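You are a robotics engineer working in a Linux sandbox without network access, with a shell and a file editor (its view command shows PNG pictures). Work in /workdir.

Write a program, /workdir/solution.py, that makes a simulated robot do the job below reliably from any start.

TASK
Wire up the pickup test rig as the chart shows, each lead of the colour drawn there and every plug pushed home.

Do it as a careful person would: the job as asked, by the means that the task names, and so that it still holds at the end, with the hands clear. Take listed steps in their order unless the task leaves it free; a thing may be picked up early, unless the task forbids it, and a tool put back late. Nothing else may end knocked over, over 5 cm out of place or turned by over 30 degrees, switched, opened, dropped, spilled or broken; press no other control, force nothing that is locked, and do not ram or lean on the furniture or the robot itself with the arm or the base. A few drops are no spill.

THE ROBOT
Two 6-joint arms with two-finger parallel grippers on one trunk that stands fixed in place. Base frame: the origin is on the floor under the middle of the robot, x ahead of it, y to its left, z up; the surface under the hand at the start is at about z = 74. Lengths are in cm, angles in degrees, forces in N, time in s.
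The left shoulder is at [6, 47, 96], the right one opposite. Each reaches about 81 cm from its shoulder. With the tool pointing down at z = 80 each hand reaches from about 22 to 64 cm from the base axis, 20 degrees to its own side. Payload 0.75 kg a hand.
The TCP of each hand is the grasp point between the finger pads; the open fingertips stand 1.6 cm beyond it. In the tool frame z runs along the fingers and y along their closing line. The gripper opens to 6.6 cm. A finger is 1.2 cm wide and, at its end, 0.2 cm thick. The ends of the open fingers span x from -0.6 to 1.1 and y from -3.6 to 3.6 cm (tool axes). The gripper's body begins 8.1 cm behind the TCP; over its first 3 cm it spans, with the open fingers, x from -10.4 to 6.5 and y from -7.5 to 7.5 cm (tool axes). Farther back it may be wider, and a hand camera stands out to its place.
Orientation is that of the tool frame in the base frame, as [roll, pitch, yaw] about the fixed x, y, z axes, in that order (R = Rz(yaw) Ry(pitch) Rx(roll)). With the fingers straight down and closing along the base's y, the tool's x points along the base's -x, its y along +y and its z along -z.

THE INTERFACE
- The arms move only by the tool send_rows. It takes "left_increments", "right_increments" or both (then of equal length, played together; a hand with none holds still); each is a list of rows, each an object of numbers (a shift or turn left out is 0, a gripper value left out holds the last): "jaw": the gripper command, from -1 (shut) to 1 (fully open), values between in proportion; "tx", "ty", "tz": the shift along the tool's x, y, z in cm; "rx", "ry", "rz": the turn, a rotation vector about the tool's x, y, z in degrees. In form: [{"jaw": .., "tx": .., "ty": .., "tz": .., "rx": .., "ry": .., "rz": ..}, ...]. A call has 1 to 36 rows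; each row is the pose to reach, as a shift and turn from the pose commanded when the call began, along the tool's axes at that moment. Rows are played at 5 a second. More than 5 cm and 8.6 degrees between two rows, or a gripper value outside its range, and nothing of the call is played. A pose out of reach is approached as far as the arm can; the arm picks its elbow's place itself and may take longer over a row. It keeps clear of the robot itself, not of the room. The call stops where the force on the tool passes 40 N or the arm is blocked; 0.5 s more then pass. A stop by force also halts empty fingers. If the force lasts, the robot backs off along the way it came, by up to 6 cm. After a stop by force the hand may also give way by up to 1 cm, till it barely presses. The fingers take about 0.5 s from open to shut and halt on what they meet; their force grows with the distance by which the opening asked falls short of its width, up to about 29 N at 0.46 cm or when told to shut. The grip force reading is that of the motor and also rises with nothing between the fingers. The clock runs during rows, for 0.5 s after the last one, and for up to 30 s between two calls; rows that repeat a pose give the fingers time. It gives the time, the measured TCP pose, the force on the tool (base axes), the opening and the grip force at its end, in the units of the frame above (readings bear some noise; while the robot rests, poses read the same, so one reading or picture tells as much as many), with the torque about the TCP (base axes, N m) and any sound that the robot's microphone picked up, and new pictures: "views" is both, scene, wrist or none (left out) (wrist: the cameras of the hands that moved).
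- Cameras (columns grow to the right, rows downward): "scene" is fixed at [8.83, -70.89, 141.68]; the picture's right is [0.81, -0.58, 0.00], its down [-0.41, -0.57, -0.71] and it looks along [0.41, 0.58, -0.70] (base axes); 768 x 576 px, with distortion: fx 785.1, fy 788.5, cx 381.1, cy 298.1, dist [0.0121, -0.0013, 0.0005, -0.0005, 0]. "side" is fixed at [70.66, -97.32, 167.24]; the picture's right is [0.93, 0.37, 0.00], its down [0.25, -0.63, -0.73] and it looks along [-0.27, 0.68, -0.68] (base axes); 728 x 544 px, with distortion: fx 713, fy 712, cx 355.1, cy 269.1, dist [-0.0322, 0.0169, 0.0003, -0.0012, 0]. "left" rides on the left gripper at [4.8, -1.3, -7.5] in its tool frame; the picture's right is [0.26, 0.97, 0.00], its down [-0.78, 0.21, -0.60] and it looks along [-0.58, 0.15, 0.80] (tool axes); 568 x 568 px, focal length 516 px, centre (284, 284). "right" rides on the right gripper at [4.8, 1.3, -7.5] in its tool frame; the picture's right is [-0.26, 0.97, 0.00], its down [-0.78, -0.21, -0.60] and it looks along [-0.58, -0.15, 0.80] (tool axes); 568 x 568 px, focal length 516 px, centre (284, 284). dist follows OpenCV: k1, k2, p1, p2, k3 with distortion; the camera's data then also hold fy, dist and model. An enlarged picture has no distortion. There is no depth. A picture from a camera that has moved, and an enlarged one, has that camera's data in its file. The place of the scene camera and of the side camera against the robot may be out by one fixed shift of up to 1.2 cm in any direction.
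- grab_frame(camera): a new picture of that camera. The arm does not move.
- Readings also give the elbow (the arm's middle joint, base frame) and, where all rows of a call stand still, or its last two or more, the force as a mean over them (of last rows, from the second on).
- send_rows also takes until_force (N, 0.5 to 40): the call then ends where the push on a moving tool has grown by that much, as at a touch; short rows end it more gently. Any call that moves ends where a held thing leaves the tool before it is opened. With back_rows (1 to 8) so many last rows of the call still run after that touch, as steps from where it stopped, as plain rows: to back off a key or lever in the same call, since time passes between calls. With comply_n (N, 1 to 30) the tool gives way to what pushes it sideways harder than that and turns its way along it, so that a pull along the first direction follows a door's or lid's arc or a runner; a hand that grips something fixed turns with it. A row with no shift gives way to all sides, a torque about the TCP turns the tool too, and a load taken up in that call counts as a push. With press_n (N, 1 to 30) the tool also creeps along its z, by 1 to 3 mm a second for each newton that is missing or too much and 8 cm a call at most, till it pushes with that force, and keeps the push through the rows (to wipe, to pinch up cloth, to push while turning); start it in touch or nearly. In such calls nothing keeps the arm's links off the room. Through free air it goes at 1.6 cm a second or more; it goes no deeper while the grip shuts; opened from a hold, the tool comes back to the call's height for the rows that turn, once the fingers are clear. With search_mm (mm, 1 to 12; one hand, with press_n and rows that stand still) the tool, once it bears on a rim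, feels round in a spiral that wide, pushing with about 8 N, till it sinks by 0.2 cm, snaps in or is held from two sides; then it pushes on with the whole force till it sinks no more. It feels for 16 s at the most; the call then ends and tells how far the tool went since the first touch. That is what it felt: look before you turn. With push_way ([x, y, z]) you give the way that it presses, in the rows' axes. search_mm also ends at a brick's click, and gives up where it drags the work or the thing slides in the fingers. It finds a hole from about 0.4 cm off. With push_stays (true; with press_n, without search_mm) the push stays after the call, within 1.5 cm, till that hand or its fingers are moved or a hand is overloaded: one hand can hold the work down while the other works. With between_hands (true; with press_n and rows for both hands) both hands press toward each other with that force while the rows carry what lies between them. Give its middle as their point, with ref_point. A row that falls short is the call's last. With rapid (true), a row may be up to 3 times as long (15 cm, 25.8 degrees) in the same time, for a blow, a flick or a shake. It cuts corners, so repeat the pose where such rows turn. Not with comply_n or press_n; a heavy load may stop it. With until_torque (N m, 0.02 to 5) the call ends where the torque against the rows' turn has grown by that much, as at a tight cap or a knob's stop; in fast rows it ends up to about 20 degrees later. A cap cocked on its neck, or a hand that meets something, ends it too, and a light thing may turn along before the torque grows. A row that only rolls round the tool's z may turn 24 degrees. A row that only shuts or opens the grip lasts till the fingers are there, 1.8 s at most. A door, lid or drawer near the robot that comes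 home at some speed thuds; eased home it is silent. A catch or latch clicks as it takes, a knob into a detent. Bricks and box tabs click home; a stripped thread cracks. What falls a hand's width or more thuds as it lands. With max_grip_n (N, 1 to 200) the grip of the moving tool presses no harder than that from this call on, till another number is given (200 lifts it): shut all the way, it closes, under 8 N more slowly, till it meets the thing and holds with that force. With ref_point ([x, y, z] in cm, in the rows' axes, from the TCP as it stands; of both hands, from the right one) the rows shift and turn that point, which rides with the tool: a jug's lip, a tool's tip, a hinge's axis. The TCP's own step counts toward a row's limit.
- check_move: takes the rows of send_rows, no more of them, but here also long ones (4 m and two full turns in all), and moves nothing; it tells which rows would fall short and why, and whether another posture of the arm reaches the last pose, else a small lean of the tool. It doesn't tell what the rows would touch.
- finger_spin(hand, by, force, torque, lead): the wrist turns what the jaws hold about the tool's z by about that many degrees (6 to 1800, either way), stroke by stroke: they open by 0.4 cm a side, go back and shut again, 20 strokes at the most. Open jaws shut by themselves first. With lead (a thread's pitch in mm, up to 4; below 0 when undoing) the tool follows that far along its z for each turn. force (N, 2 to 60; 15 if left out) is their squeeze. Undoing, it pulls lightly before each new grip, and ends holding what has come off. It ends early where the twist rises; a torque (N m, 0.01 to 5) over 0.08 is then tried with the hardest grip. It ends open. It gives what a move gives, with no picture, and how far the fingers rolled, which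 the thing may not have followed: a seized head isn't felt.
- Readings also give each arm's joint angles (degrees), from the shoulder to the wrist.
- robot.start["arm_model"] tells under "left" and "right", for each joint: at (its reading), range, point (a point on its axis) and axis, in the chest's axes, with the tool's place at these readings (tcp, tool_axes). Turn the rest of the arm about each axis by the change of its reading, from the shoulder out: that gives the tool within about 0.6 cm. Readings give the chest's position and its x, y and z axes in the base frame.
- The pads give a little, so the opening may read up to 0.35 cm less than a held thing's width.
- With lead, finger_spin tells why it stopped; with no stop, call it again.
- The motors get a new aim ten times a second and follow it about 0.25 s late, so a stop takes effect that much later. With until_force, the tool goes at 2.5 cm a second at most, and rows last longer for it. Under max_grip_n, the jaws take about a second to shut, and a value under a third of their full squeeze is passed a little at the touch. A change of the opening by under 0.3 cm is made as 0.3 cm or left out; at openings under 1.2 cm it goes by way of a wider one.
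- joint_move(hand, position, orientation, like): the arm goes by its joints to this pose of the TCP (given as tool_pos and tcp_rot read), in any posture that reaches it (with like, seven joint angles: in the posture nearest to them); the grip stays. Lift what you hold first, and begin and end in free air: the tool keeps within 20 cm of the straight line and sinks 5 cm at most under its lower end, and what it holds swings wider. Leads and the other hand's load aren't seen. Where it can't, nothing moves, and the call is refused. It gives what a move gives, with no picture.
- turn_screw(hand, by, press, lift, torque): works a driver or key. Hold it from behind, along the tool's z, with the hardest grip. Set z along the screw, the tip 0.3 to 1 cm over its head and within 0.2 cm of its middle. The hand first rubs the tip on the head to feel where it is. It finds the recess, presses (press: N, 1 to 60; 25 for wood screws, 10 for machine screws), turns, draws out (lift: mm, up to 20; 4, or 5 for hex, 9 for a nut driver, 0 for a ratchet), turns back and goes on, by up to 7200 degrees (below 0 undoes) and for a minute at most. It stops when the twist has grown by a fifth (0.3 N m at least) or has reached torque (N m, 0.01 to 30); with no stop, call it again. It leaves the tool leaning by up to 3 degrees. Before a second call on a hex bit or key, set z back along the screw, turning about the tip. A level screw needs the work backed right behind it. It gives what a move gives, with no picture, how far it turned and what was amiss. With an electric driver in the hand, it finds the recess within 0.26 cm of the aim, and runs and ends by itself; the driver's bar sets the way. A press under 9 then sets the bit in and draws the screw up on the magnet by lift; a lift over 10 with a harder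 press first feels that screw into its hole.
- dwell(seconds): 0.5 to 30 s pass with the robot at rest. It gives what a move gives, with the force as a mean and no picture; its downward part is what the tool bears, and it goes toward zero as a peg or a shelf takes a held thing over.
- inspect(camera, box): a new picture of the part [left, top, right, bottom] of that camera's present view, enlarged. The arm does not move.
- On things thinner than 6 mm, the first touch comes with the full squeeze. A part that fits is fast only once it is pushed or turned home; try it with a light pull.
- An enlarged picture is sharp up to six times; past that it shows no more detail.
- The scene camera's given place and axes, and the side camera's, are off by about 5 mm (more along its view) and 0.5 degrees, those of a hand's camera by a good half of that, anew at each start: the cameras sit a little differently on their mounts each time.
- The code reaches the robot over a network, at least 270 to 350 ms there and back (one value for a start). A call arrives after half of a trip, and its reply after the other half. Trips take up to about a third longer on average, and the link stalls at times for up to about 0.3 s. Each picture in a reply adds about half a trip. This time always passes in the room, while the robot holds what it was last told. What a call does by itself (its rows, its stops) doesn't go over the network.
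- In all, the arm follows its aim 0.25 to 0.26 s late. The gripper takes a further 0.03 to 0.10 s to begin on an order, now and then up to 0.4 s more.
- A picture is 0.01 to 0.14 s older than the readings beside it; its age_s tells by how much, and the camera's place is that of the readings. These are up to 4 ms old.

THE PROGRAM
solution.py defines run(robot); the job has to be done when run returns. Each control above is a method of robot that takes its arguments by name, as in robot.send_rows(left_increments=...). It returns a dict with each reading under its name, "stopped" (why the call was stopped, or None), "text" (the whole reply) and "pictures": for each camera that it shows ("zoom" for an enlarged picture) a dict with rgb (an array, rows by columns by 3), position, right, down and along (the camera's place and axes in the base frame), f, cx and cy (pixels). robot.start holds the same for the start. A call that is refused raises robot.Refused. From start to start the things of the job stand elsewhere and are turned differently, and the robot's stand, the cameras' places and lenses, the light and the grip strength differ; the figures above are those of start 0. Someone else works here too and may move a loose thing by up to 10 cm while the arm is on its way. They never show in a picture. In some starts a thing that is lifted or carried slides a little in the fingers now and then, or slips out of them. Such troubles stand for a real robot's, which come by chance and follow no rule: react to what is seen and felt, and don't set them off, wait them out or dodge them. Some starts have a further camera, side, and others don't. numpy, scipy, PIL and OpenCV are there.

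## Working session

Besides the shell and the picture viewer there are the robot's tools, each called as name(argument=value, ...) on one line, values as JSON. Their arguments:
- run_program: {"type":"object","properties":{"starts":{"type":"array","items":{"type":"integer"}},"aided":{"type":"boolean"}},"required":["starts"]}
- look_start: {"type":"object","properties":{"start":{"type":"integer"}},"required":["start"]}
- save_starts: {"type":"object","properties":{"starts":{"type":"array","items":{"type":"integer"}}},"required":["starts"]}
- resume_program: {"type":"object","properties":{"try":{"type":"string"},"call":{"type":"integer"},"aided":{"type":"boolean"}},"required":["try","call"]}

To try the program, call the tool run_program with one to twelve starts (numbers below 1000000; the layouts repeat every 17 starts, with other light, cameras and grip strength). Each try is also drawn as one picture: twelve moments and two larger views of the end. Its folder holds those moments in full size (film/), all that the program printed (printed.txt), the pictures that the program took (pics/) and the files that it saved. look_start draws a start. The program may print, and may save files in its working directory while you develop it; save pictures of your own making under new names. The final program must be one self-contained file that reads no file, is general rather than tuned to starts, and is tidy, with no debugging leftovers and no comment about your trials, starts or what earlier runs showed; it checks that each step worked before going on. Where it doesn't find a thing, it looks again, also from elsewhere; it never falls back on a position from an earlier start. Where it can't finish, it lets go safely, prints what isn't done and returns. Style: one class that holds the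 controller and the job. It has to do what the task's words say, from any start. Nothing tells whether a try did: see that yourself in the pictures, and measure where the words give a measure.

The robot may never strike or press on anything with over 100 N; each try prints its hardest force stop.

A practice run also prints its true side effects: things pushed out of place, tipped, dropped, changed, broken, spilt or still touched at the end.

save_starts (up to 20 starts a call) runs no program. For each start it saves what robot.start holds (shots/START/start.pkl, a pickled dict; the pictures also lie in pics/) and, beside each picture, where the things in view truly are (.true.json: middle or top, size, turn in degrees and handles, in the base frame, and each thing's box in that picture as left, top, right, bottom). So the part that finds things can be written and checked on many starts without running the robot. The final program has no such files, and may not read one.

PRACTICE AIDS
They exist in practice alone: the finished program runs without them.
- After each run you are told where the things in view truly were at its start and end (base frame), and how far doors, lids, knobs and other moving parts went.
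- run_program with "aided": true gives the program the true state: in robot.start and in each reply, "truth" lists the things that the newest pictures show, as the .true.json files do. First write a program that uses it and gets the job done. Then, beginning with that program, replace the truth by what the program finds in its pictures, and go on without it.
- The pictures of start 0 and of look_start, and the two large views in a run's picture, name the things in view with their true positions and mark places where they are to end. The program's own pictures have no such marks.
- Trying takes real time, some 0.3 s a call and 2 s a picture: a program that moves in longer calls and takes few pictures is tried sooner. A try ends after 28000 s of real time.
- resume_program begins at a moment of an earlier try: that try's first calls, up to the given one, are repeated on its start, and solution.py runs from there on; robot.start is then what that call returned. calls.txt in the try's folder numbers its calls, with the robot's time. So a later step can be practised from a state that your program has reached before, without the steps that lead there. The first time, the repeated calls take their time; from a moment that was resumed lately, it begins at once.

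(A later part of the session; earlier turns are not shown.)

View /workdir/view/a.png

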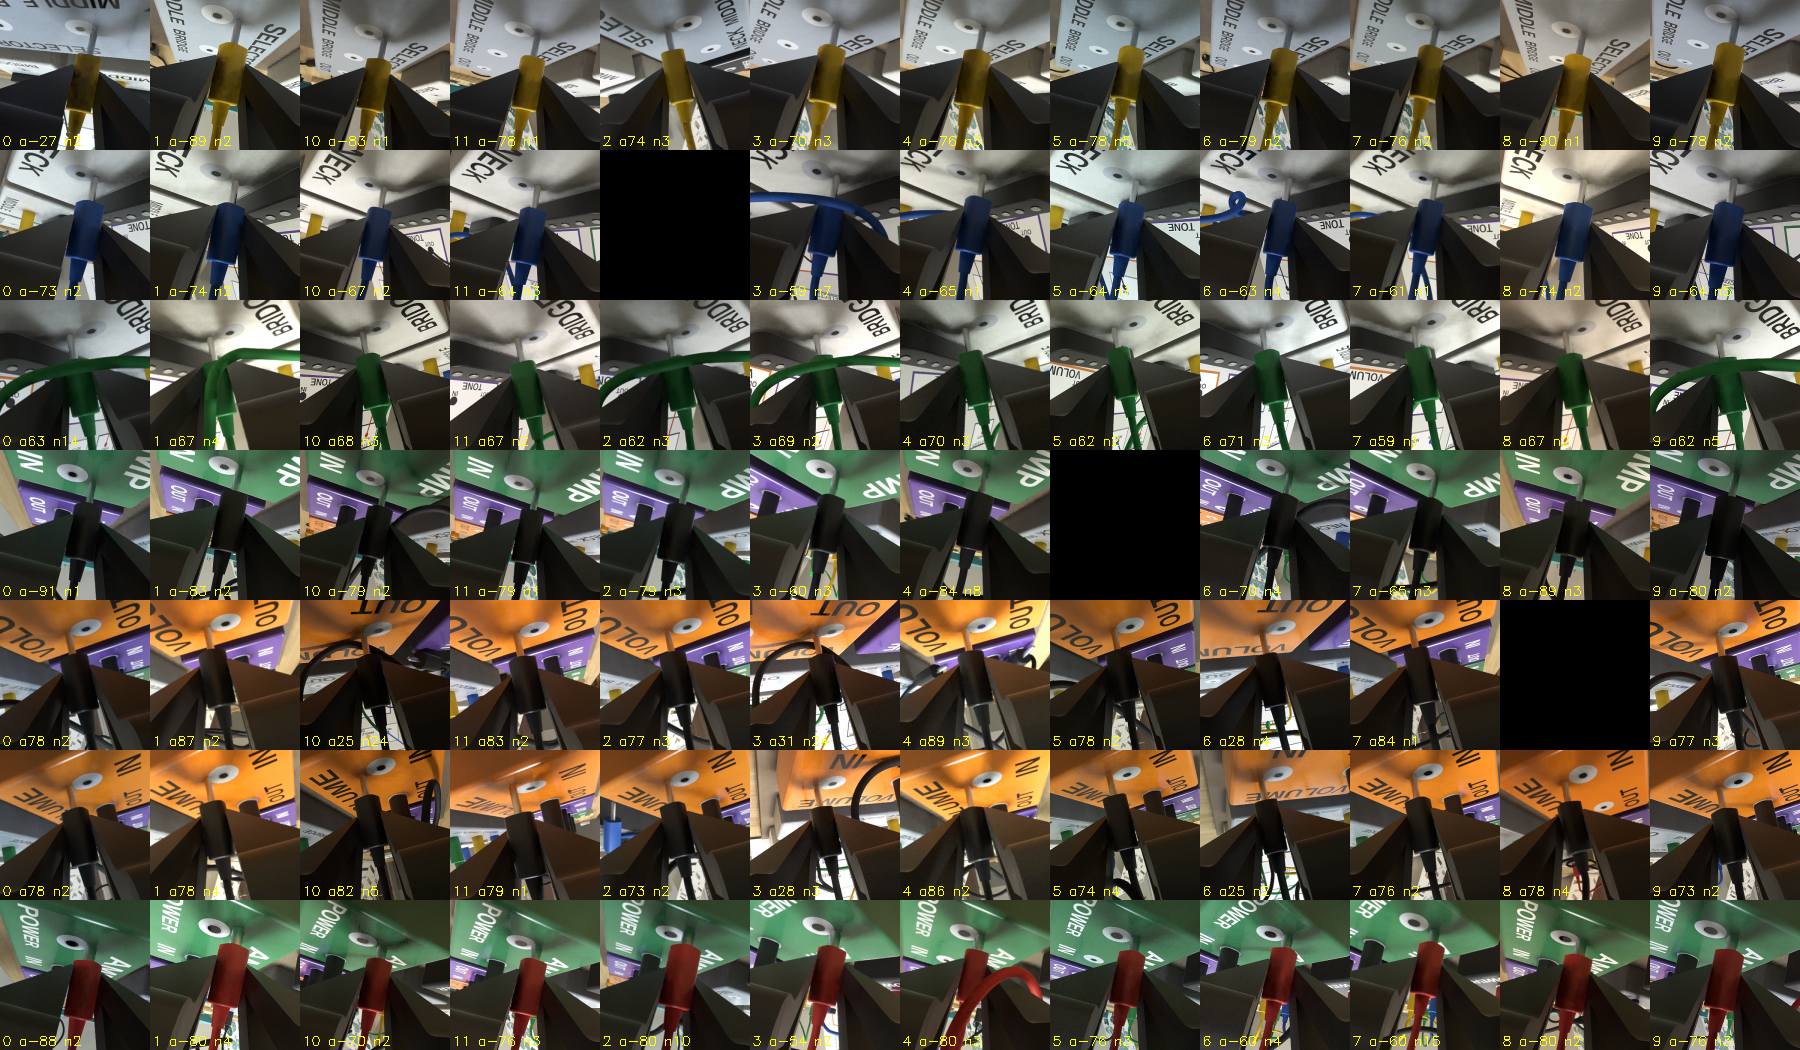

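```bash
cd /workdir/src && wc -l *.py && cat a_base.py
```

```text
  258 a_base.py
  326 b_vision.py
    5 build.py
  889 c_class.py
   49 d_dev.py
    6 off.py
   22 t1.py
   23 t2.py
    6 t3.py
    7 t4.py
   15 t5.py
   23 t6.py
   15 t7.py
   18 t8.py
    4 x_full.py
   10 x_look.py
   27 x_sab.py
   12 x_tmp.py
   18 x_unplug.py
   11 x_watch.py
 1744 total
"""Wires up the pickup test rig with two arms.

For each lead one hand picks up a plug, and the other pinches the cord near the second plug, so that this hangs
ready. The first hand puts its plug in, takes the hanging one and puts that in too. The hand cameras find the things
and check the steps; a hole is found by sight and touch, and a plug is home when it has snapped in.
Lengths are in cm, angles in degrees, forces in N.
"""
import re
from contextlib import suppress
from functools import partial
from itertools import product
from types import SimpleNamespace

import cv2
import numpy as np
from scipy.ndimage import maximum_filter
from scipy.optimize import least_squares
from scipy.spatial.transform import Rotation

# The chart: colour, the two sockets, and the hand on whose side they lie. Far sockets come first.
CHART = [('yellow', 'middle pickup', 'selector middle', 'left'),
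         ('blue', 'selector neck', 'neck pickup', 'left'),
         ('green', 'selector bridge', 'bridge pickup', 'right'),
         ('black', 'tone out', 'amp in', 'left'),
         ('black', 'tone in', 'volume out', 'right'),
         ('black', 'selector out', 'volume in', 'right'),
         ('red', 'battery', 'amp power', 'left')]
PIN = {'yellow': 1.4, 'blue': 1.4, 'green': 1.4, 'black': 1.4, 'red': 1.0}
BODY = 1.3  # half the length of a plug's body

# The rig, from its middle. A box is its x, y, half length, half width and top.
TABLE, TOP = 74.0, 78.2
SOCKETS = {'neck pickup': (10.6, 11), 'middle pickup': (10.6, 0), 'bridge pickup': (10.6, -11),
           'selector neck': (0, 3.6), 'selector middle': (0, -1.2), 'selector bridge': (0, -6),
           'selector out': (0, -12), 'battery': (0, 12.5), 'amp power': (-10.8, 13.4), 'amp in': (-10.8, 8.6),
           'tone out': (-10.8, 2.4), 'tone in': (-10.8, -2.4), 'volume out': (-10.8, -8.6), 'volume in': (-10.8, -13.4)}
BOXES = [(0, 0, 16.5, 17.5, 75.2), (0, -4.4, 3.5, 10.9, TOP), (0, 12.5, 3.5, 3.1, TOP)] + [
    (x, y, length, width, top) for y in (-11, 0, 11)
    for x, length, width, top in ((-10.5, 3.6, 4.7, TOP), (10.8, 3.7, 4.7, TOP), (13.5, .9, 3.6, TOP + 1))]

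# The arms. Joint vectors leave out the third reading, which never moves.
SIDE = {'left': 1, 'right': -1}
OTHER = {'left': 'right', 'right': 'left'}
SHOULDER = {'left': np.array([6, 47, 96.]), 'right': np.array([6, -47, 96.])}
FACING = {'left': -70, 'right': 70}  # the azimuth in which a hand points when it works with the other one
SENSE = {'left': np.array([-1, 1, 1, -1, 1, -1]), 'right': np.ones(6)}
UPPER_ARM, FOREARM, HAND_LENGTH = np.array([5.955, 0, 30]), 30.0, 19.975
LOWEST, HIGHEST = np.array([-171, -100, 6, -171, -101, -171]), np.array([171, 67.5, 174, 171, 122, 171])
NEUTRAL = np.array([0, 0, 0, 0, 60, 0])
STIFFNESS = np.array([1.8, 5.3, 4.6, 1, 1, .5])  # N m for each degree between command and joint
FRICTION = np.array([.1, .68, .42, .2, .22, .25])  # degrees that a moving joint trails its command
SAG = np.array([0, -.14, -.11, -.8, -.3, 0])  # degrees of command for each N m of weight
DOWNWARD = np.array([1, 1, -1, 0, 0, 0])  # the way that the big joints slide in a stroke
LIKELY_ERRORS = np.array([.5, .25, .25, 3, 3, 3,  # of the joints' readings
                          .25, .25, .25, .3, .3, .3,  # of the camera's mount: turn and shift
                          .3, .3, .7, 3, 3, 1])  # of the arm's stand against the rig
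STEEP = (-25, -15, -5, 5, 15)  # tilts of the tool at which its camera looks down

# Pushes on a plug: the force, by how much the hand rocks, and a force to the side.
FIRST_PUSHES = ((6, 0, 0), (9, 0, 0), (9, -3, 0), (9, 3, 0), (11, -3, 0))
BODY_PUSHES = ((12, 0, 0), (15, 0, 0), (17, -2.5, 0), (18, 0, 0), (18, 2.5, 0), (18, 0, 2), (18, 0, -2))
SLEEVE_PUSHES = ((5, 0, 0), (10, 0, 0), (15, 0, 0), (18, -2.5, 0), (21, 0, 0), (21, 2.5, 0), (21, 0, 2), (21, 0, -2))
PULLS = (3, 6, 9, 12, 15, 18, 20, 22, 24, 26)

# Places in the tool frame. A plug is held at TILT to the fingers, its pin on the camera's side; a cord at CORD_TILT.
TILT, CORD_TILT, OPEN = 50, 70, 6.6
GRASP, TABLE_GRASP = np.array([.05, 0, 1]), np.array([.15, 0, 1.25])
PINCH, CORNER = np.array([.2, 0, .4]), np.array([.75, 0, 1.55])
FINGER = ((1.65, -.3, .88, .3), (-1.5, -1, 1.55, 1.3), (-5, -1.6, 2.4, 3.5))  # z, span of x, thickness
HAND = np.array([p for x0, x1, y, z0, z1 in ((-3, 3, 7.6, -11.1, -8.1), (-10.4, 6.5, 2.3, -12, -8.1),
                                             (-1.5, 2, 4.2, -8.1, -4.5), (-3.5, 3.5, 3.5, -20, -12))
                 for p in product(np.linspace(x0, x1, 8), np.linspace(-y, y, 7), (z0, z1))])
UP, ACROSS, LEVEL = np.array([0, 0, 1.]), np.array([0, 1., 0]), np.array([1, 1, 0.])


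# ---------------------------------------------------------------- geometry

def length(v):
    return np.linalg.norm(v, axis=-1)


def unit(v):
    return np.asarray(v, float) / length(v)[..., None]


def turn(degrees):
    """The rotation matrix of a rotation vector."""
    return cv2.Rodrigues(np.radians(np.asarray(degrees, float)))[0]


def pose(R=np.eye(3), p=(0, 0, 0)):
    T = np.eye(4)
    T[:3, :3], T[:3, 3] = R, p
    return T


def inverse(T):
    return pose(T[:3, :3].T, -T[:3, :3].T @ T[:3, 3])


def moved(T, points):
    return np.asarray(points) @ T[:3, :3].T + T[:3, 3]


def twist(A, B):
    """The shift and the turn that lead from pose A to pose B."""
    return np.r_[B[:3, 3] - A[:3, 3], Rotation.from_matrix(B[:3, :3] @ A[:3, :3].T).as_rotvec(degrees=True)]


def heading(azimuth):
    return turn(UP * azimuth)[:, 0]


def azimuth_of(d):
    return np.degrees(np.arctan2(d[1], d[0]))


def tilt_of(axis):
    return np.degrees(np.arctan2(axis[0], axis[2]))


def lean(azimuth, tilt):
    """The tool points toward the azimuth, by tilt from straight down; above 0 the camera is underneath."""
    return turn(UP * azimuth) @ turn(ACROSS * -tilt) @ np.diag([-1., 1, -1])


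def grasp_frame(axis, closing, tilt=TILT):
    """The tool's orientation that has a thing's axis at this tilt to the fingers and closes across it."""
    closing = unit(closing - axis * (closing @ axis))
    return np.c_[np.cross(closing, axis), closing, axis] @ turn(ACROSS * -tilt)


def upright(axis, azimuth):
    """The tool's orientation toward the azimuth that has this axis of the tool frame point straight down."""
    across = unit(np.cross(UP, axis))
    return lean(azimuth, 90) @ np.array([axis, across, np.cross(axis, across)])


def slant_of(axis):
    return np.degrees(np.arccos(-axis[2]))


def square_to(axis):
    """Two directions at right angles to each other and to the axis."""
    return np.linalg.svd(axis[None])[2][1:]


def grid(centre, half, step):
    spans = [c + np.arange(-(h // step), h // step + 1) * step for c, h in zip(centre, half)]
    return np.stack(np.meshgrid(*spans), -1).reshape(-1, 3)


def between(points, at, places):
    """Linear interpolation between the rows of points, which stand at these places."""
    return np.array([np.interp(at, places, column) for column in np.transpose(points)]).T


def finger_points(width):
    """Points on the surface of both fingers at this opening."""
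    slices = between(FINGER, np.linspace(0, 2, 7), range(3))
    return np.array([(x, side * (width / 2 + y), z) for side in (-1, 1) for z, x0, x1, thick in slices
                     for x in (x0, x1) for y in (-.04, thick)])


# ---------------------------------------------------------------- the arm's model

def links(hand, q):
    """The joints' axes, a point on each, and the tool's pose."""
    frames = [np.eye(3)]
    for angle, axis in zip(q * SENSE[hand], (UP, ACROSS, ACROSS, UP, ACROSS, UP)):
        frames.append(frames[-1] @ turn(axis * angle))
    axes = np.array([R[:, k] for R, k in zip(frames, (2, 1, 1, 2, 1, 2))]) * SENSE[hand][:, None]
    elbow = SHOULDER[hand] + frames[2] @ UPPER_ARM
    wrist = elbow + frames[3][:, 2] * FOREARM
    return axes, np.repeat([SHOULDER[hand], elbow, wrist], 2, 0), pose(frames[6], wrist + frames[6][:, 2] * HAND_LENGTH)


def forward(hand, q):
    return links(hand, q)[2]


def postures(hand, T):
    """Both postures of the wrist that give this pose, and how far the wrist is from the shoulder."""
    w = T[:3, 3] - HAND_LENGTH * T[:3, 2] - SHOULDER[hand]
    upper, crook = length(UPPER_ARM), np.arctan2(UPPER_ARM[0], UPPER_ARM[2])
    bend = np.arccos(np.clip((w @ w - upper ** 2 - FOREARM ** 2) / (2 * upper * FOREARM), -1, 1))
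    rise = np.arctan2(length(w[:2]), w[2]) - np.arctan2(FOREARM * np.sin(bend), upper + FOREARM * np.cos(bend))
    arm = np.degrees([np.arctan2(w[1], w[0]), rise - crook, bend + crook])
    W = (turn(UP * arm[0]) @ turn(ACROSS * (arm[1] + arm[2]))).T @ T[:3, :3]
    wrist = np.degrees([np.arctan2(W[1, 2], W[0, 2]), np.arccos(np.clip(W[2, 2], -1, 1)),
                        np.arctan2(W[2, 1], -W[2, 0])])
    flipped = (wrist * [1, -1, 1] + [0, 180, 0]) % 360 - 180
    return [np.r_[arm, end] * SENSE[hand] for end in (wrist, flipped)], length(w)


def jacobian(hand, q, point=(0, 0, 0)):
    """The shift of a point of the tool, and the tool's turn, for a degree of each joint."""
    axes, pivots, T = links(hand, q)
    return np.r_[np.radians(np.cross(axes, moved(T, point) - pivots)).T, axes.T]


def sag(hand, q):
    """What the command has to add to a posture for the arm's own weight."""
    axes, pivots, T = links(hand, q)
    shoulder, elbow, wrist = pivots[::2]
    masses = [(.8, shoulder + .7 * (elbow - shoulder), 1), (.35, elbow + .35 * (wrist - elbow), 2),
              (.42, elbow + .83 * (wrist - elbow), 3), (.75, moved(T, [-.7, 0, -.53 * HAND_LENGTH]), 5)]
    torque = sum((np.cross(place - pivots, -UP * 9.81 * kg) * axes).sum(1) * (np.arange(6) <= last)
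                 for kg, place, last in masses)
    return SAG * torque / 100


def strain(hand, q, point, force):
    """What the command has to add to a posture for this point of the tool to push with this force."""
    return np.degrees(jacobian(hand, q, point)[:3].T @ force) / 100 / STIFFNESS


def platform_gap(hand, q):
    """How far the hand stays from the robot's own platform."""
    x, _, z = moved(forward(hand, q), HAND).T
    return np.maximum(x - 17.2, z - 83.5).min()


def offset(x):
    return pose(turn(x[:3]), x[3:])


def stand(errors):
    """The small motion that takes an arm's own frame into that of the rig."""
    middle = pose(p=(45, 0, TOP))
    return middle @ offset(errors[12:]) @ inverse(middle)


def true_camera(hand, view, errors):
    return stand(errors) @ forward(hand, view.q + errors[:6]) @ view.mount @ offset(errors[6:12])


def row(hand, start, q):
    """The row that leads from one joint command to another."""
    step = twist(pose(), inverse(forward(hand, start)) @ forward(hand, q))
    return dict(zip(('tx', 'ty', 'tz', 'rx', 'ry', 'rz'), step.tolist()))


def rows_needed(hand, path, pace):
    """The share of a row that each step of a path takes, at this many cm to a row."""
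    poses = [forward(hand, q) for q in path]
    steps = np.array([twist(A, B) for A, B in zip(poses, poses[1:])])
    return np.max([length(steps[:, :3]) / pace, length(steps[:, 3:]) / 7.5, abs(np.diff(path, axis=0)).max(1) / 12], 0)


def paced(paths, pace):
    """The hands' paths, which run in step, cut into rows that begin and end gently."""
    paths = {hand: between(path, np.linspace(0, 1, 61), np.linspace(0, 1, len(path))) for hand, path in paths.items()}
    marks = np.r_[0, np.cumsum(np.max([rows_needed(hand, path, pace) for hand, path in paths.items()], 0) + 1e-6)]
    cuts = np.linspace(0, marks[-1], int(marks[-1]) + 2)[1:]
    if len(cuts) > 2:
        cuts = np.r_[cuts[0] / 2, cuts[:-1], (cuts[-2] + 2 * cuts[-1]) / 3, cuts[-1]]
    return {hand: between(path, cuts, marks) for hand, path in paths.items()}
```

```bash
cd /workdir/src && cat b_vision.py
```

```text
# ---------------------------------------------------------------- pictures

def make_view(picture):
    U, _, V = np.linalg.svd(np.array([picture['right'], picture['down'], picture['along']]).T)
    view = SimpleNamespace(rgb=picture['rgb'], T=pose(U @ V, picture['position']),
                           f=np.array([picture['f'], picture.get('fy', picture['f'])], float),
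                           c=np.array([picture['cx'], picture['cy']], float) - .5)
    if 'dist' in picture:
        K = np.array([[view.f[0], 0, view.c[0]], [0, view.f[1], view.c[1]], [0, 0, 1]])
        view.rgb = cv2.undistort(view.rgb, K, np.array(picture['dist'], float))
    return view


def project(view, points, T=None):
    T = view.T if T is None else T
    d = (np.asarray(points, float) - T[:3, 3]) @ T[:3, :3]
    return d[..., :2] / np.maximum(d[..., 2:], 1e-3) * view.f + view.c


def ray(view, uv):
    return unit(np.concatenate([(uv - view.c) / view.f, np.ones(uv.shape[:-1] + (1,))], -1) @ view.T[:3, :3].T)


def hit(view, uv, z):
    """Where the rays through these pixels meet the height z."""
    d = ray(view, uv)
    return view.T[:3, 3] + d * (z - view.T[2, 3]) / d[..., 2:]


def scale(view, points):
    """Pixels for a cm at about the distance of these points."""
    return view.f[0] / np.median(length(points - view.T[:3, 3]))


def sample(image, uv):
    """The image's values at a table of pixels; zero outside it."""
    parts = np.array_split(uv.astype(np.float32), len(uv) // 30000 + 1)
    return np.dstack([np.concatenate([cv2.remap(np.ascontiguousarray(image[..., k:k + 4]), p, None, cv2.INTER_LINEAR)
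                                      for p in parts]) for k in range(0, image.shape[2], 4)])


def top_view(view, centre, half, z, res):
    """The picture laid out flat at height z, res pixels to a cm; where it is valid; and each pixel's place."""
    spans = [c - h + np.arange(int(2 * h * res) + 1) / res for c, h in zip(centre, half)]
    places = np.stack(np.meshgrid(*spans, [z], indexing='ij'), -1)[:, :, 0]
    uv = project(view, places).astype(np.float32)
    valid = ((uv > 0) & (uv < np.array(view.rgb.shape[1::-1]) - 1)).all(-1)
    flat = cv2.remap(view.rgb, uv, None, cv2.INTER_LINEAR, borderMode=cv2.BORDER_REPLICATE)
    return flat.astype(np.float32), valid, places


def ring_mean(image, inner, outer, res):
    n = int(outer * res + 1)
    r = np.hypot(*np.mgrid[-n:n + 1, -n:n + 1])
    kernel = np.clip(outer * res - r + .5, 0, 1) * (np.clip(r - inner * res + .5, 0, 1) if inner else 1)
    return cv2.filter2D(image.astype(np.float32), -1, kernel / kernel.sum())


def rough_rig(view):
    """The rig's middle, from the green, purple and orange boxes in its front row."""
    flat, valid, places = top_view(view, (45, 0), (35, 35), TOP, 4)
    r, g, b = np.moveaxis(cv2.GaussianBlur(flat, (0, 0), 1) + 4, 2, 0)
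    boxes = {11: (g > 1.2 * r) & (g > 1.1 * b), 0: (b > 1.35 * g) & (r > 1.08 * g), -11: (r > 1.45 * g) & (g > 1.7 * b)}
    score = sum(np.roll(cv2.blur((mask & valid).astype(np.float32), (33, 25)), -4 * y, 1) for y, mask in boxes.items())
    return places.reshape(-1, 3)[cv2.GaussianBlur(score, (0, 0), 3).argmax(), :2] + [10.8, 0]


def empty_sockets(view, rig, res=16):
    """Dark holes in bright rings on top of the rig: column, row and clearness of each."""
    flat, valid, places = top_view(view, rig, (19, 22), TOP, res)
    grey = flat.min(2)
    ring, hole = ring_mean(grey, .38, .6, res), ring_mean(grey, 0, .2, res)
    uneven = np.sqrt(np.maximum(ring_mean(grey * grey, .38, .6, res) - ring * ring, 0))
    tint = ring_mean(flat.max(2) - grey, .38, .6, res)
    score = (ring - hole) / (uneven + .06 * ring + .15 * tint + 2) * (ring_mean(valid, .38, .6, res) > .99)
    r, found = int(.42 * res), []
    disc = np.hypot(*np.mgrid[-r:r + 1, -r:r + 1]) <= r
    for i, j in np.argwhere(((score == maximum_filter(score, res)) & (score > 1.6))[r:-r, r:-r]) + r:
        patch, depth = np.s_[i - r:i + r + 1, j - r:j + r + 1], ring[i, j] - hole[i, j]
        weight = np.clip(ring[i, j] - .25 * depth - grey[patch], 0, .5 * depth) * disc
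        found.append([*project(view, np.tensordot(weight, places[patch]) / weight.sum()), score[i, j]])
    return np.reshape(found, (-1, 3))


def match_sockets(view, sockets, spots, most_turn, slack=1.0):
    """Pairs sockets with spots by turning the camera; gives the indices of both."""
    distance = length(sockets - view.T[:3, 3])
    wanted, seen = unit(sockets - view.T[:3, 3]), ray(view, spots[:, :2])
    pairs = np.argwhere(wanted @ seen.T > np.cos(np.radians(most_turn)))
    best, match = 0, np.zeros((2, 0), int)
    for k, (i, j) in enumerate(pairs):
        for m, n in pairs[:k]:
            if i == m or j == n or abs(length(wanted[i] - wanted[m]) / length(seen[j] - seen[n]) - 1) > .1:
                continue
            U, _, V = np.linalg.svd(wanted[[i, m]].T @ seen[[j, n]])
            R = U @ np.diag([1, 1, np.linalg.det(U @ V)]) @ V
            angle = np.degrees(np.arccos(np.clip((np.trace(R) - 1) / 2, -1, 1)))
            miss = length(wanted[:, None] - seen @ R.T) * distance[:, None]
            good = np.nonzero(miss.min(1) < slack)[0]
            nearest = miss.argmin(1)[good]
            score = (1 - .4 * miss[good, nearest] / slack) @ np.minimum(spots[nearest, 2], 4) - .1 * angle
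            if angle < most_turn and score > best:
                best, match = score, (good, nearest)
    return match


def hole_pixel(view, socket, spread, res=40):
    """The hole that is seen within about spread of the socket, at close range, and its contrast."""
    flat, valid, places = top_view(view, socket, (2, 2), socket[2], res)
    grey = cv2.GaussianBlur(np.log(flat.min(2) + 4), (0, 0), 2.5)
    ring = [np.roll(grey, np.round(19 * heading(a)[:2]).astype(int), (0, 1)) for a in range(0, 360, 30)]
    off = length(project(view, places) - project(view, socket)) / scale(view, socket)
    rough = (np.sort(ring, 0)[2:8].mean(0) - ring_mean(grey, 0, .19, res)) * valid * np.exp(-.5 * (off / spread) ** 2)
    near = length(places - places.reshape(-1, 3)[rough.argmax()]) < .25
    fine = (ring_mean(grey, .36, .56, res) - ring_mean(grey, 0, .2, res)) * valid * near
    return project(view, places.reshape(-1, 3)[fine.argmax()]), fine.max()


def log_colour(view, blur):
    return np.log(cv2.GaussianBlur(view.rgb.astype(np.float32), (0, 0), blur) + 4)


def wood_colour(views):
    """The table's log colour, against which a camera's colours are judged."""
    L = np.log(np.reshape([view.rgb for view in views], (-1, 3)) + 4.)
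    red, blue = L[:, 0] - L[:, 1], L[:, 2] - L[:, 1]
    wood = (red > .02) & (red < .35) & (blue < -.12) & (blue > -.75) & (L[:, 1] > np.log(85))
    return np.median(L[wood], 0) if wood.sum() > 50 else np.log([175., 150, 105])


def ramp(x, start, end):
    return np.clip((x - start) / (end - start), 0, 1)


def paint(L, colour):
    """How much log colours, less that of the wood, look like a lead's colour, from 0 to 1."""
    light, red, blue = L[..., 1], L[..., 0] - L[..., 1], L[..., 2] - L[..., 1]
    if colour == 'red':
        return ramp(red, .25, .6) * ramp(blue, -.45, -.18)
    if colour == 'yellow':
        return ramp(blue, -.2, -.5) * ramp(abs(red), .36, .24)
    if colour == 'green':
        return ramp(red, -.3, -.6) * ramp(blue, .55, .3)
    if colour == 'blue':
        return ramp(blue, .47, .66) * ramp(red, -.24, -.42)
    neutral = ramp(abs(red + .15), .4, .25) * ramp(blue, .85, .65)
    return ramp(light, -.2, -.5) * neutral * np.maximum(ramp(blue, .12, .25), ramp(light, -1, -1.4))


def layers(view, colour, blur, gloss=0, past_fingers=True):
    """For each pixel: three log colours, its paint with highlights up to gloss wide filled in, and whether it
    shows the room rather than a finger."""
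    L = log_colour(view, blur) - view.wood
    shown = np.ones(L.shape[:2], np.uint8)
    if past_fingers:
        for finger in np.split(moved(view.tool, finger_points(view.width)), 2):
            cv2.fillConvexPoly(shown, cv2.convexHull(project(view, finger).astype(np.int32)), 0)
    painted = cv2.morphologyEx((paint(L, colour) * shown).astype(np.float32), cv2.MORPH_CLOSE,
                               cv2.getStructuringElement(cv2.MORPH_ELLIPSE, (int(gloss) | 1,) * 2))
    return np.dstack([L, painted, shown]).astype(np.float32)


def fingertip_shift(views):
    """Where the open fingertips are seen, from where the camera's place would put them (tool axes)."""
    view, image = views[0], np.median([log_colour(view, .8) for view in views], 0)
    T, points, outward = inverse(view.tool) @ view.T, [], []
    for side in (-1, 1):
        corners = np.array([(-.2, 0, 1.6), (.8, 0, 1.6), (.8, .12, 1.6), (1, .85, .6)]) + ACROSS * view.width / 2
        corners[:, 1] *= side
        uv = project(view, corners, T)
        for i in (0, 2):
            normal = unit((uv[i + 1] - uv[i])[::-1] * [1, -1])
            points += list(between(corners[i:i + 2], np.linspace(.08, .92, 8), (0, 1)))
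            outward += [normal * np.sign(normal @ (uv[i] - uv.mean(0)))] * 8
    shift = np.zeros(3)
    for half, step, band in (((.7, .5, .9), .06, 4), ((.22,) * 3, .03, 1.3), ((.075,) * 3, .01, 1.3)):
        shifts = grid(shift, half, step)
        uv, out = project(view, shifts[:, None] + points, T), band * np.array(outward)
        edge = (sample(image, uv + out) - sample(image, uv - out)).mean(2).clip(0)
        shift = shifts[np.log((edge / (edge + .5)).reshape(len(shifts), 4, -1).mean(2) + .05).mean(1).argmax()]
    return shift


# ---------------------------------------------------------------- plugs and cords
# A plug's pose is the middle of its body and its axis, which points toward the pin.

INSIDE = np.array([*product((-1, -.35, .35, 1), (-.4, 0, .4)), (-1.6, 0), (-2, 0), (-2.5, 0)]).T
FLAT = np.eye(3)[:2]
FLAT_AXES = np.array([heading(a) for a in range(0, 360, 15)])
ALL_AXES = np.array([lean(a, tilt)[:, 2] for tilt in range(10, 140, 20)
                     for a in np.linspace(0, 360, int(18 * np.sin(np.radians(tilt))), endpoint=False)])


def outline(colour, close):
    """Points on a plug's outline, as columns: along, across, the radius of the rim that the point lies on,
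    the way out (along, across), and the part of the outline that it belongs to."""
    pin, r, rows = PIN[colour], .275 if colour == 'red' else .175, []
    end = BODY + pin
    for s in (-1, 1):
        rows += [(BODY + pin * f, s * r, 0, 0, s, 4) for f in (.35, .55, .75)]
        if close:
            rows += [(a, s * .62, 0, 0, s, 0) for a in np.linspace(-1.1, 1.1, 6)]
            rows += [(BODY + .04, s * b, .6, 1, 0, 1) for b in (.06, .24, .34)]
            rows += [(-BODY, s * b, .64, -1, 0, 2) for b in (.44, .5)]
            rows += [(a, s * b, 0, 0, s, 3) for a, b in ((-1.6, .36), (-1.9, .325), (-2.2, .29))]
            rows += [(end, s * r * .2, r * .5, 1, 0, 5), (end - .08, s * r * .7, 0, .45, s * .9, 5)]
        else:
            rows += [(a, s * .63, 0, 0, s, s > 0) for a in np.linspace(-1.1, 1.1, 6)]
            rows += [(BODY, s * b, .66, 1, 0, 2) for b in (.36, .48)] + [(-BODY, s * .48, .66, -1, 0, 3)]
            rows += [(a, s * b, 0, 0, s, 3) for a, b in ((-1.7, .34), (-2.1, .29))]
            rows += [(end, s * r * .3, r * .6, 1, 0, 4)]
    return np.array(rows).T


def plug_pixels(view, T, middles, axes, shape, band):
    """For plugs at these poses: the pixels just inside the outline, those just outside it, and some on the body."""
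    along, across, rim, out_along, out_across, _ = shape
    eye = T[:3, 3] - middles
    side = unit(np.cross(axes, eye))
    frame = np.stack([axes, side, np.cross(side, axes)], 1)
    facing = np.sign((eye * axes).sum(1)[:, None] - along)
    bulge = -out_along * facing * np.sqrt(np.maximum(rim ** 2 - across ** 2, 0))

    def pixels(*place):
        return project(view, middles[:, None] + np.stack(np.broadcast_arrays(*place), -1) @ frame, T)

    return (pixels(along - band * out_along, across - band * out_across, bulge),
            pixels(along + band * out_along, across + band * out_across, bulge), pixels(*INSIDE, 0))


def likeness(views, images, colour, middles, axes, band):
    """How well plugs at these poses fit the pictures, from 0 to 1."""
    shape = outline(colour, False)
    parts = np.eye(5)[shape[5].astype(int)]
    fill = fill_count = edge = edge_count = 0
    for view, image in zip(views, images):
        inner, outer, body = (sample(image, uv) for uv in plug_pixels(view, view.T, middles, axes, shape, band))
        fill, fill_count = fill + (body[..., 3] * body[..., 4]).sum(1), fill_count + body[..., 4].sum(1)
        shown, step = inner[..., 4] * outer[..., 4], length((inner - outer)[..., :3])
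        edge, edge_count = edge + (shown * step / (step + .3)) @ parts, edge_count + shown @ parts
    return fill / (fill_count + 1) * np.exp(np.log((edge + .1) / (edge_count + .5)).mean(1))


def polish(score, middle, axis, moves, size, halvings):
    """Pattern search for the best pose; a move is a shift and a change of the axis."""
    steps = np.array(list(product((0, -1, 1), repeat=len(moves)))) @ moves
    for _ in range(40):
        middles, axes = middle + size * steps[:, :3], unit(axis + size * steps[:, 3:])
        scores = score(middles, axes)
        best = scores.argmax()
        middle, axis = middles[best], axes[best]
        if best == 0:
            size, halvings = size / 2, halvings - 1
            if not halvings:
                break
    return SimpleNamespace(middle=middle, axis=axis, score=scores[best])


def find_plugs(views, colour, points, axes, least, shifts=np.eye(3)):
    """The plugs of a colour near these points and axes, best first. A plug may leave its point by these shifts only;
    one that can't rise lies flat."""
    scales = [scale(view, points) for view in views]
    images = [layers(view, colour, max(.05 * s, .7), .8 * s) for view, s in zip(views, scales)]
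    looks = np.array([sample(cv2.GaussianBlur(image[..., 3:], (0, 0), .2 * s), project(view, points)[:, None])[:, 0]
                      for view, image, s in zip(views, images, scales)])
    shown = looks[..., 1] > .9
    points = points[((looks[..., 0] * shown).sum(0) > .6 * shown.sum(0)) & (shown.sum(0) > (len(shifts) == 3))]
    if not len(points):
        return []
    scores = np.array([likeness(views, images, colour, points, np.tile(axis, (len(points), 1)), .22) for axis in axes])
    best, found = scores.max(0), []
    for _ in range(8):
        k = best.argmax()
        if best[k] < .7 * least:
            break
        axis = axes[scores[:, k].argmax()]
        turns = square_to(axis) if np.any(shifts @ UP) else np.cross(UP, axis)[None]
        moves = np.block([[shifts, 0 * shifts], [0 * turns, .6 * turns]])
        plug = polish(lambda *poses: likeness(views, images, colour, *poses, .1), points[k], axis, moves, .12, 4)
        best[(length(points - plug.middle) < 1.1) | (length(points - points[k]) < .8)] = 0
        if plug.score > least and all(length(plug.middle - other.middle) > .9 for other in found):
            found.append(plug)
    return sorted(found, key=lambda plug: -plug.score)


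def held_plug(views, colour, guess):
    """The pose, in the tool frame, of the plug between the fingers. Only edges that stay put in all views count."""
    view, shape = views[0], outline(colour, True)
    T, askew = inverse(view.tool) @ view.T, np.cross(ACROSS, guess.axis)
    images = [layers(other, colour, 1.1, 35, False)[..., :4] for other in views]
    part = shape[5].astype(int)
    parts, band = np.eye(6)[part] / np.bincount(part), np.array([.08, .05, .14, .07, .04, .045])[part]
    along_pin = (BODY + PIN[colour] - np.arange(.07, .6, .075))[:, None]

    def score(middles, axes):
        inner, outer, body = plug_pixels(view, T, middles, axes, shape, band)
        pin = project(view, middles[:, None] + along_pin * axes[:, None], T)
        step = np.exp(np.mean([np.log(.03 + length((sample(i, inner) - sample(i, outer))[..., :3])) for i in images], 0))
        fill = np.mean([sample(i, body)[..., 3].mean(1) for i in images], 0)
        broken = np.mean([length(np.diff(sample(i, pin)[..., :3], axis=1)).max(1) for i in images], 0)
        odd = .5 * np.minimum(broken, .6) + .02 * np.log1p((axes @ askew / .07) ** 2) + .02 * (axes[:, 1] / .03) ** 2
        return np.sqrt(fill) * np.exp(np.log((step / (step + .4)) @ parts).mean(1) - odd)

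    middles = guess.middle + grid((0, 0, 0), (1.21, .21, 0), .06) @ [guess.axis, ACROSS, askew]
    axes = [turn(ACROSS * angle) @ guess.axis for angle in range(-30, 31, 3)]
    scores = np.array([score(middles, np.tile(axis, (len(middles), 1))) for axis in axes])
    fits = []
    for k in np.argsort(-scores.max(1))[:3]:
        shifts, turns = np.array([axes[k], ACROSS]), np.array([np.cross(ACROSS, axes[k]) * .8, ACROSS * .3])
        moves = np.block([[shifts, 0 * shifts], [0 * turns, turns]])
        fits.append(polish(score, middles[scores[k].argmax()], axes[k], moves, .03, 3))
    return max(fits, key=lambda fit: fit.score)


def cord_in_fingers(view, colour):
    """How clearly a cord or a plug's sleeve of this colour runs out of the shut fingers on the camera's side."""
    image = layers(view, colour, 1.5, 0, False)
    lines = moved(view.tool, [[(x, y + slope * (x - .6), z + .35 * x) for x in np.linspace(1.4, 2.8, 10)] for y, z, slope
                              in product(np.arange(-.3, .31, .1), (-.5, .3, 1.1), np.arange(-.6, .61, .05))])
    side = unit(np.cross(lines[:, -1:] - lines[:, :1], lines - view.T[:3, 3]))
    middle = sample(image, project(view, lines))
    step = np.max([np.min([length((sample(image, project(view, lines + side * half * way)) - middle)[..., :3])
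                           for way in (-1, 1)], 0) for half in (.36, .55, .85)], 0)
    return (middle[..., 3] * step / (step + .3)).mean(1).max()
```

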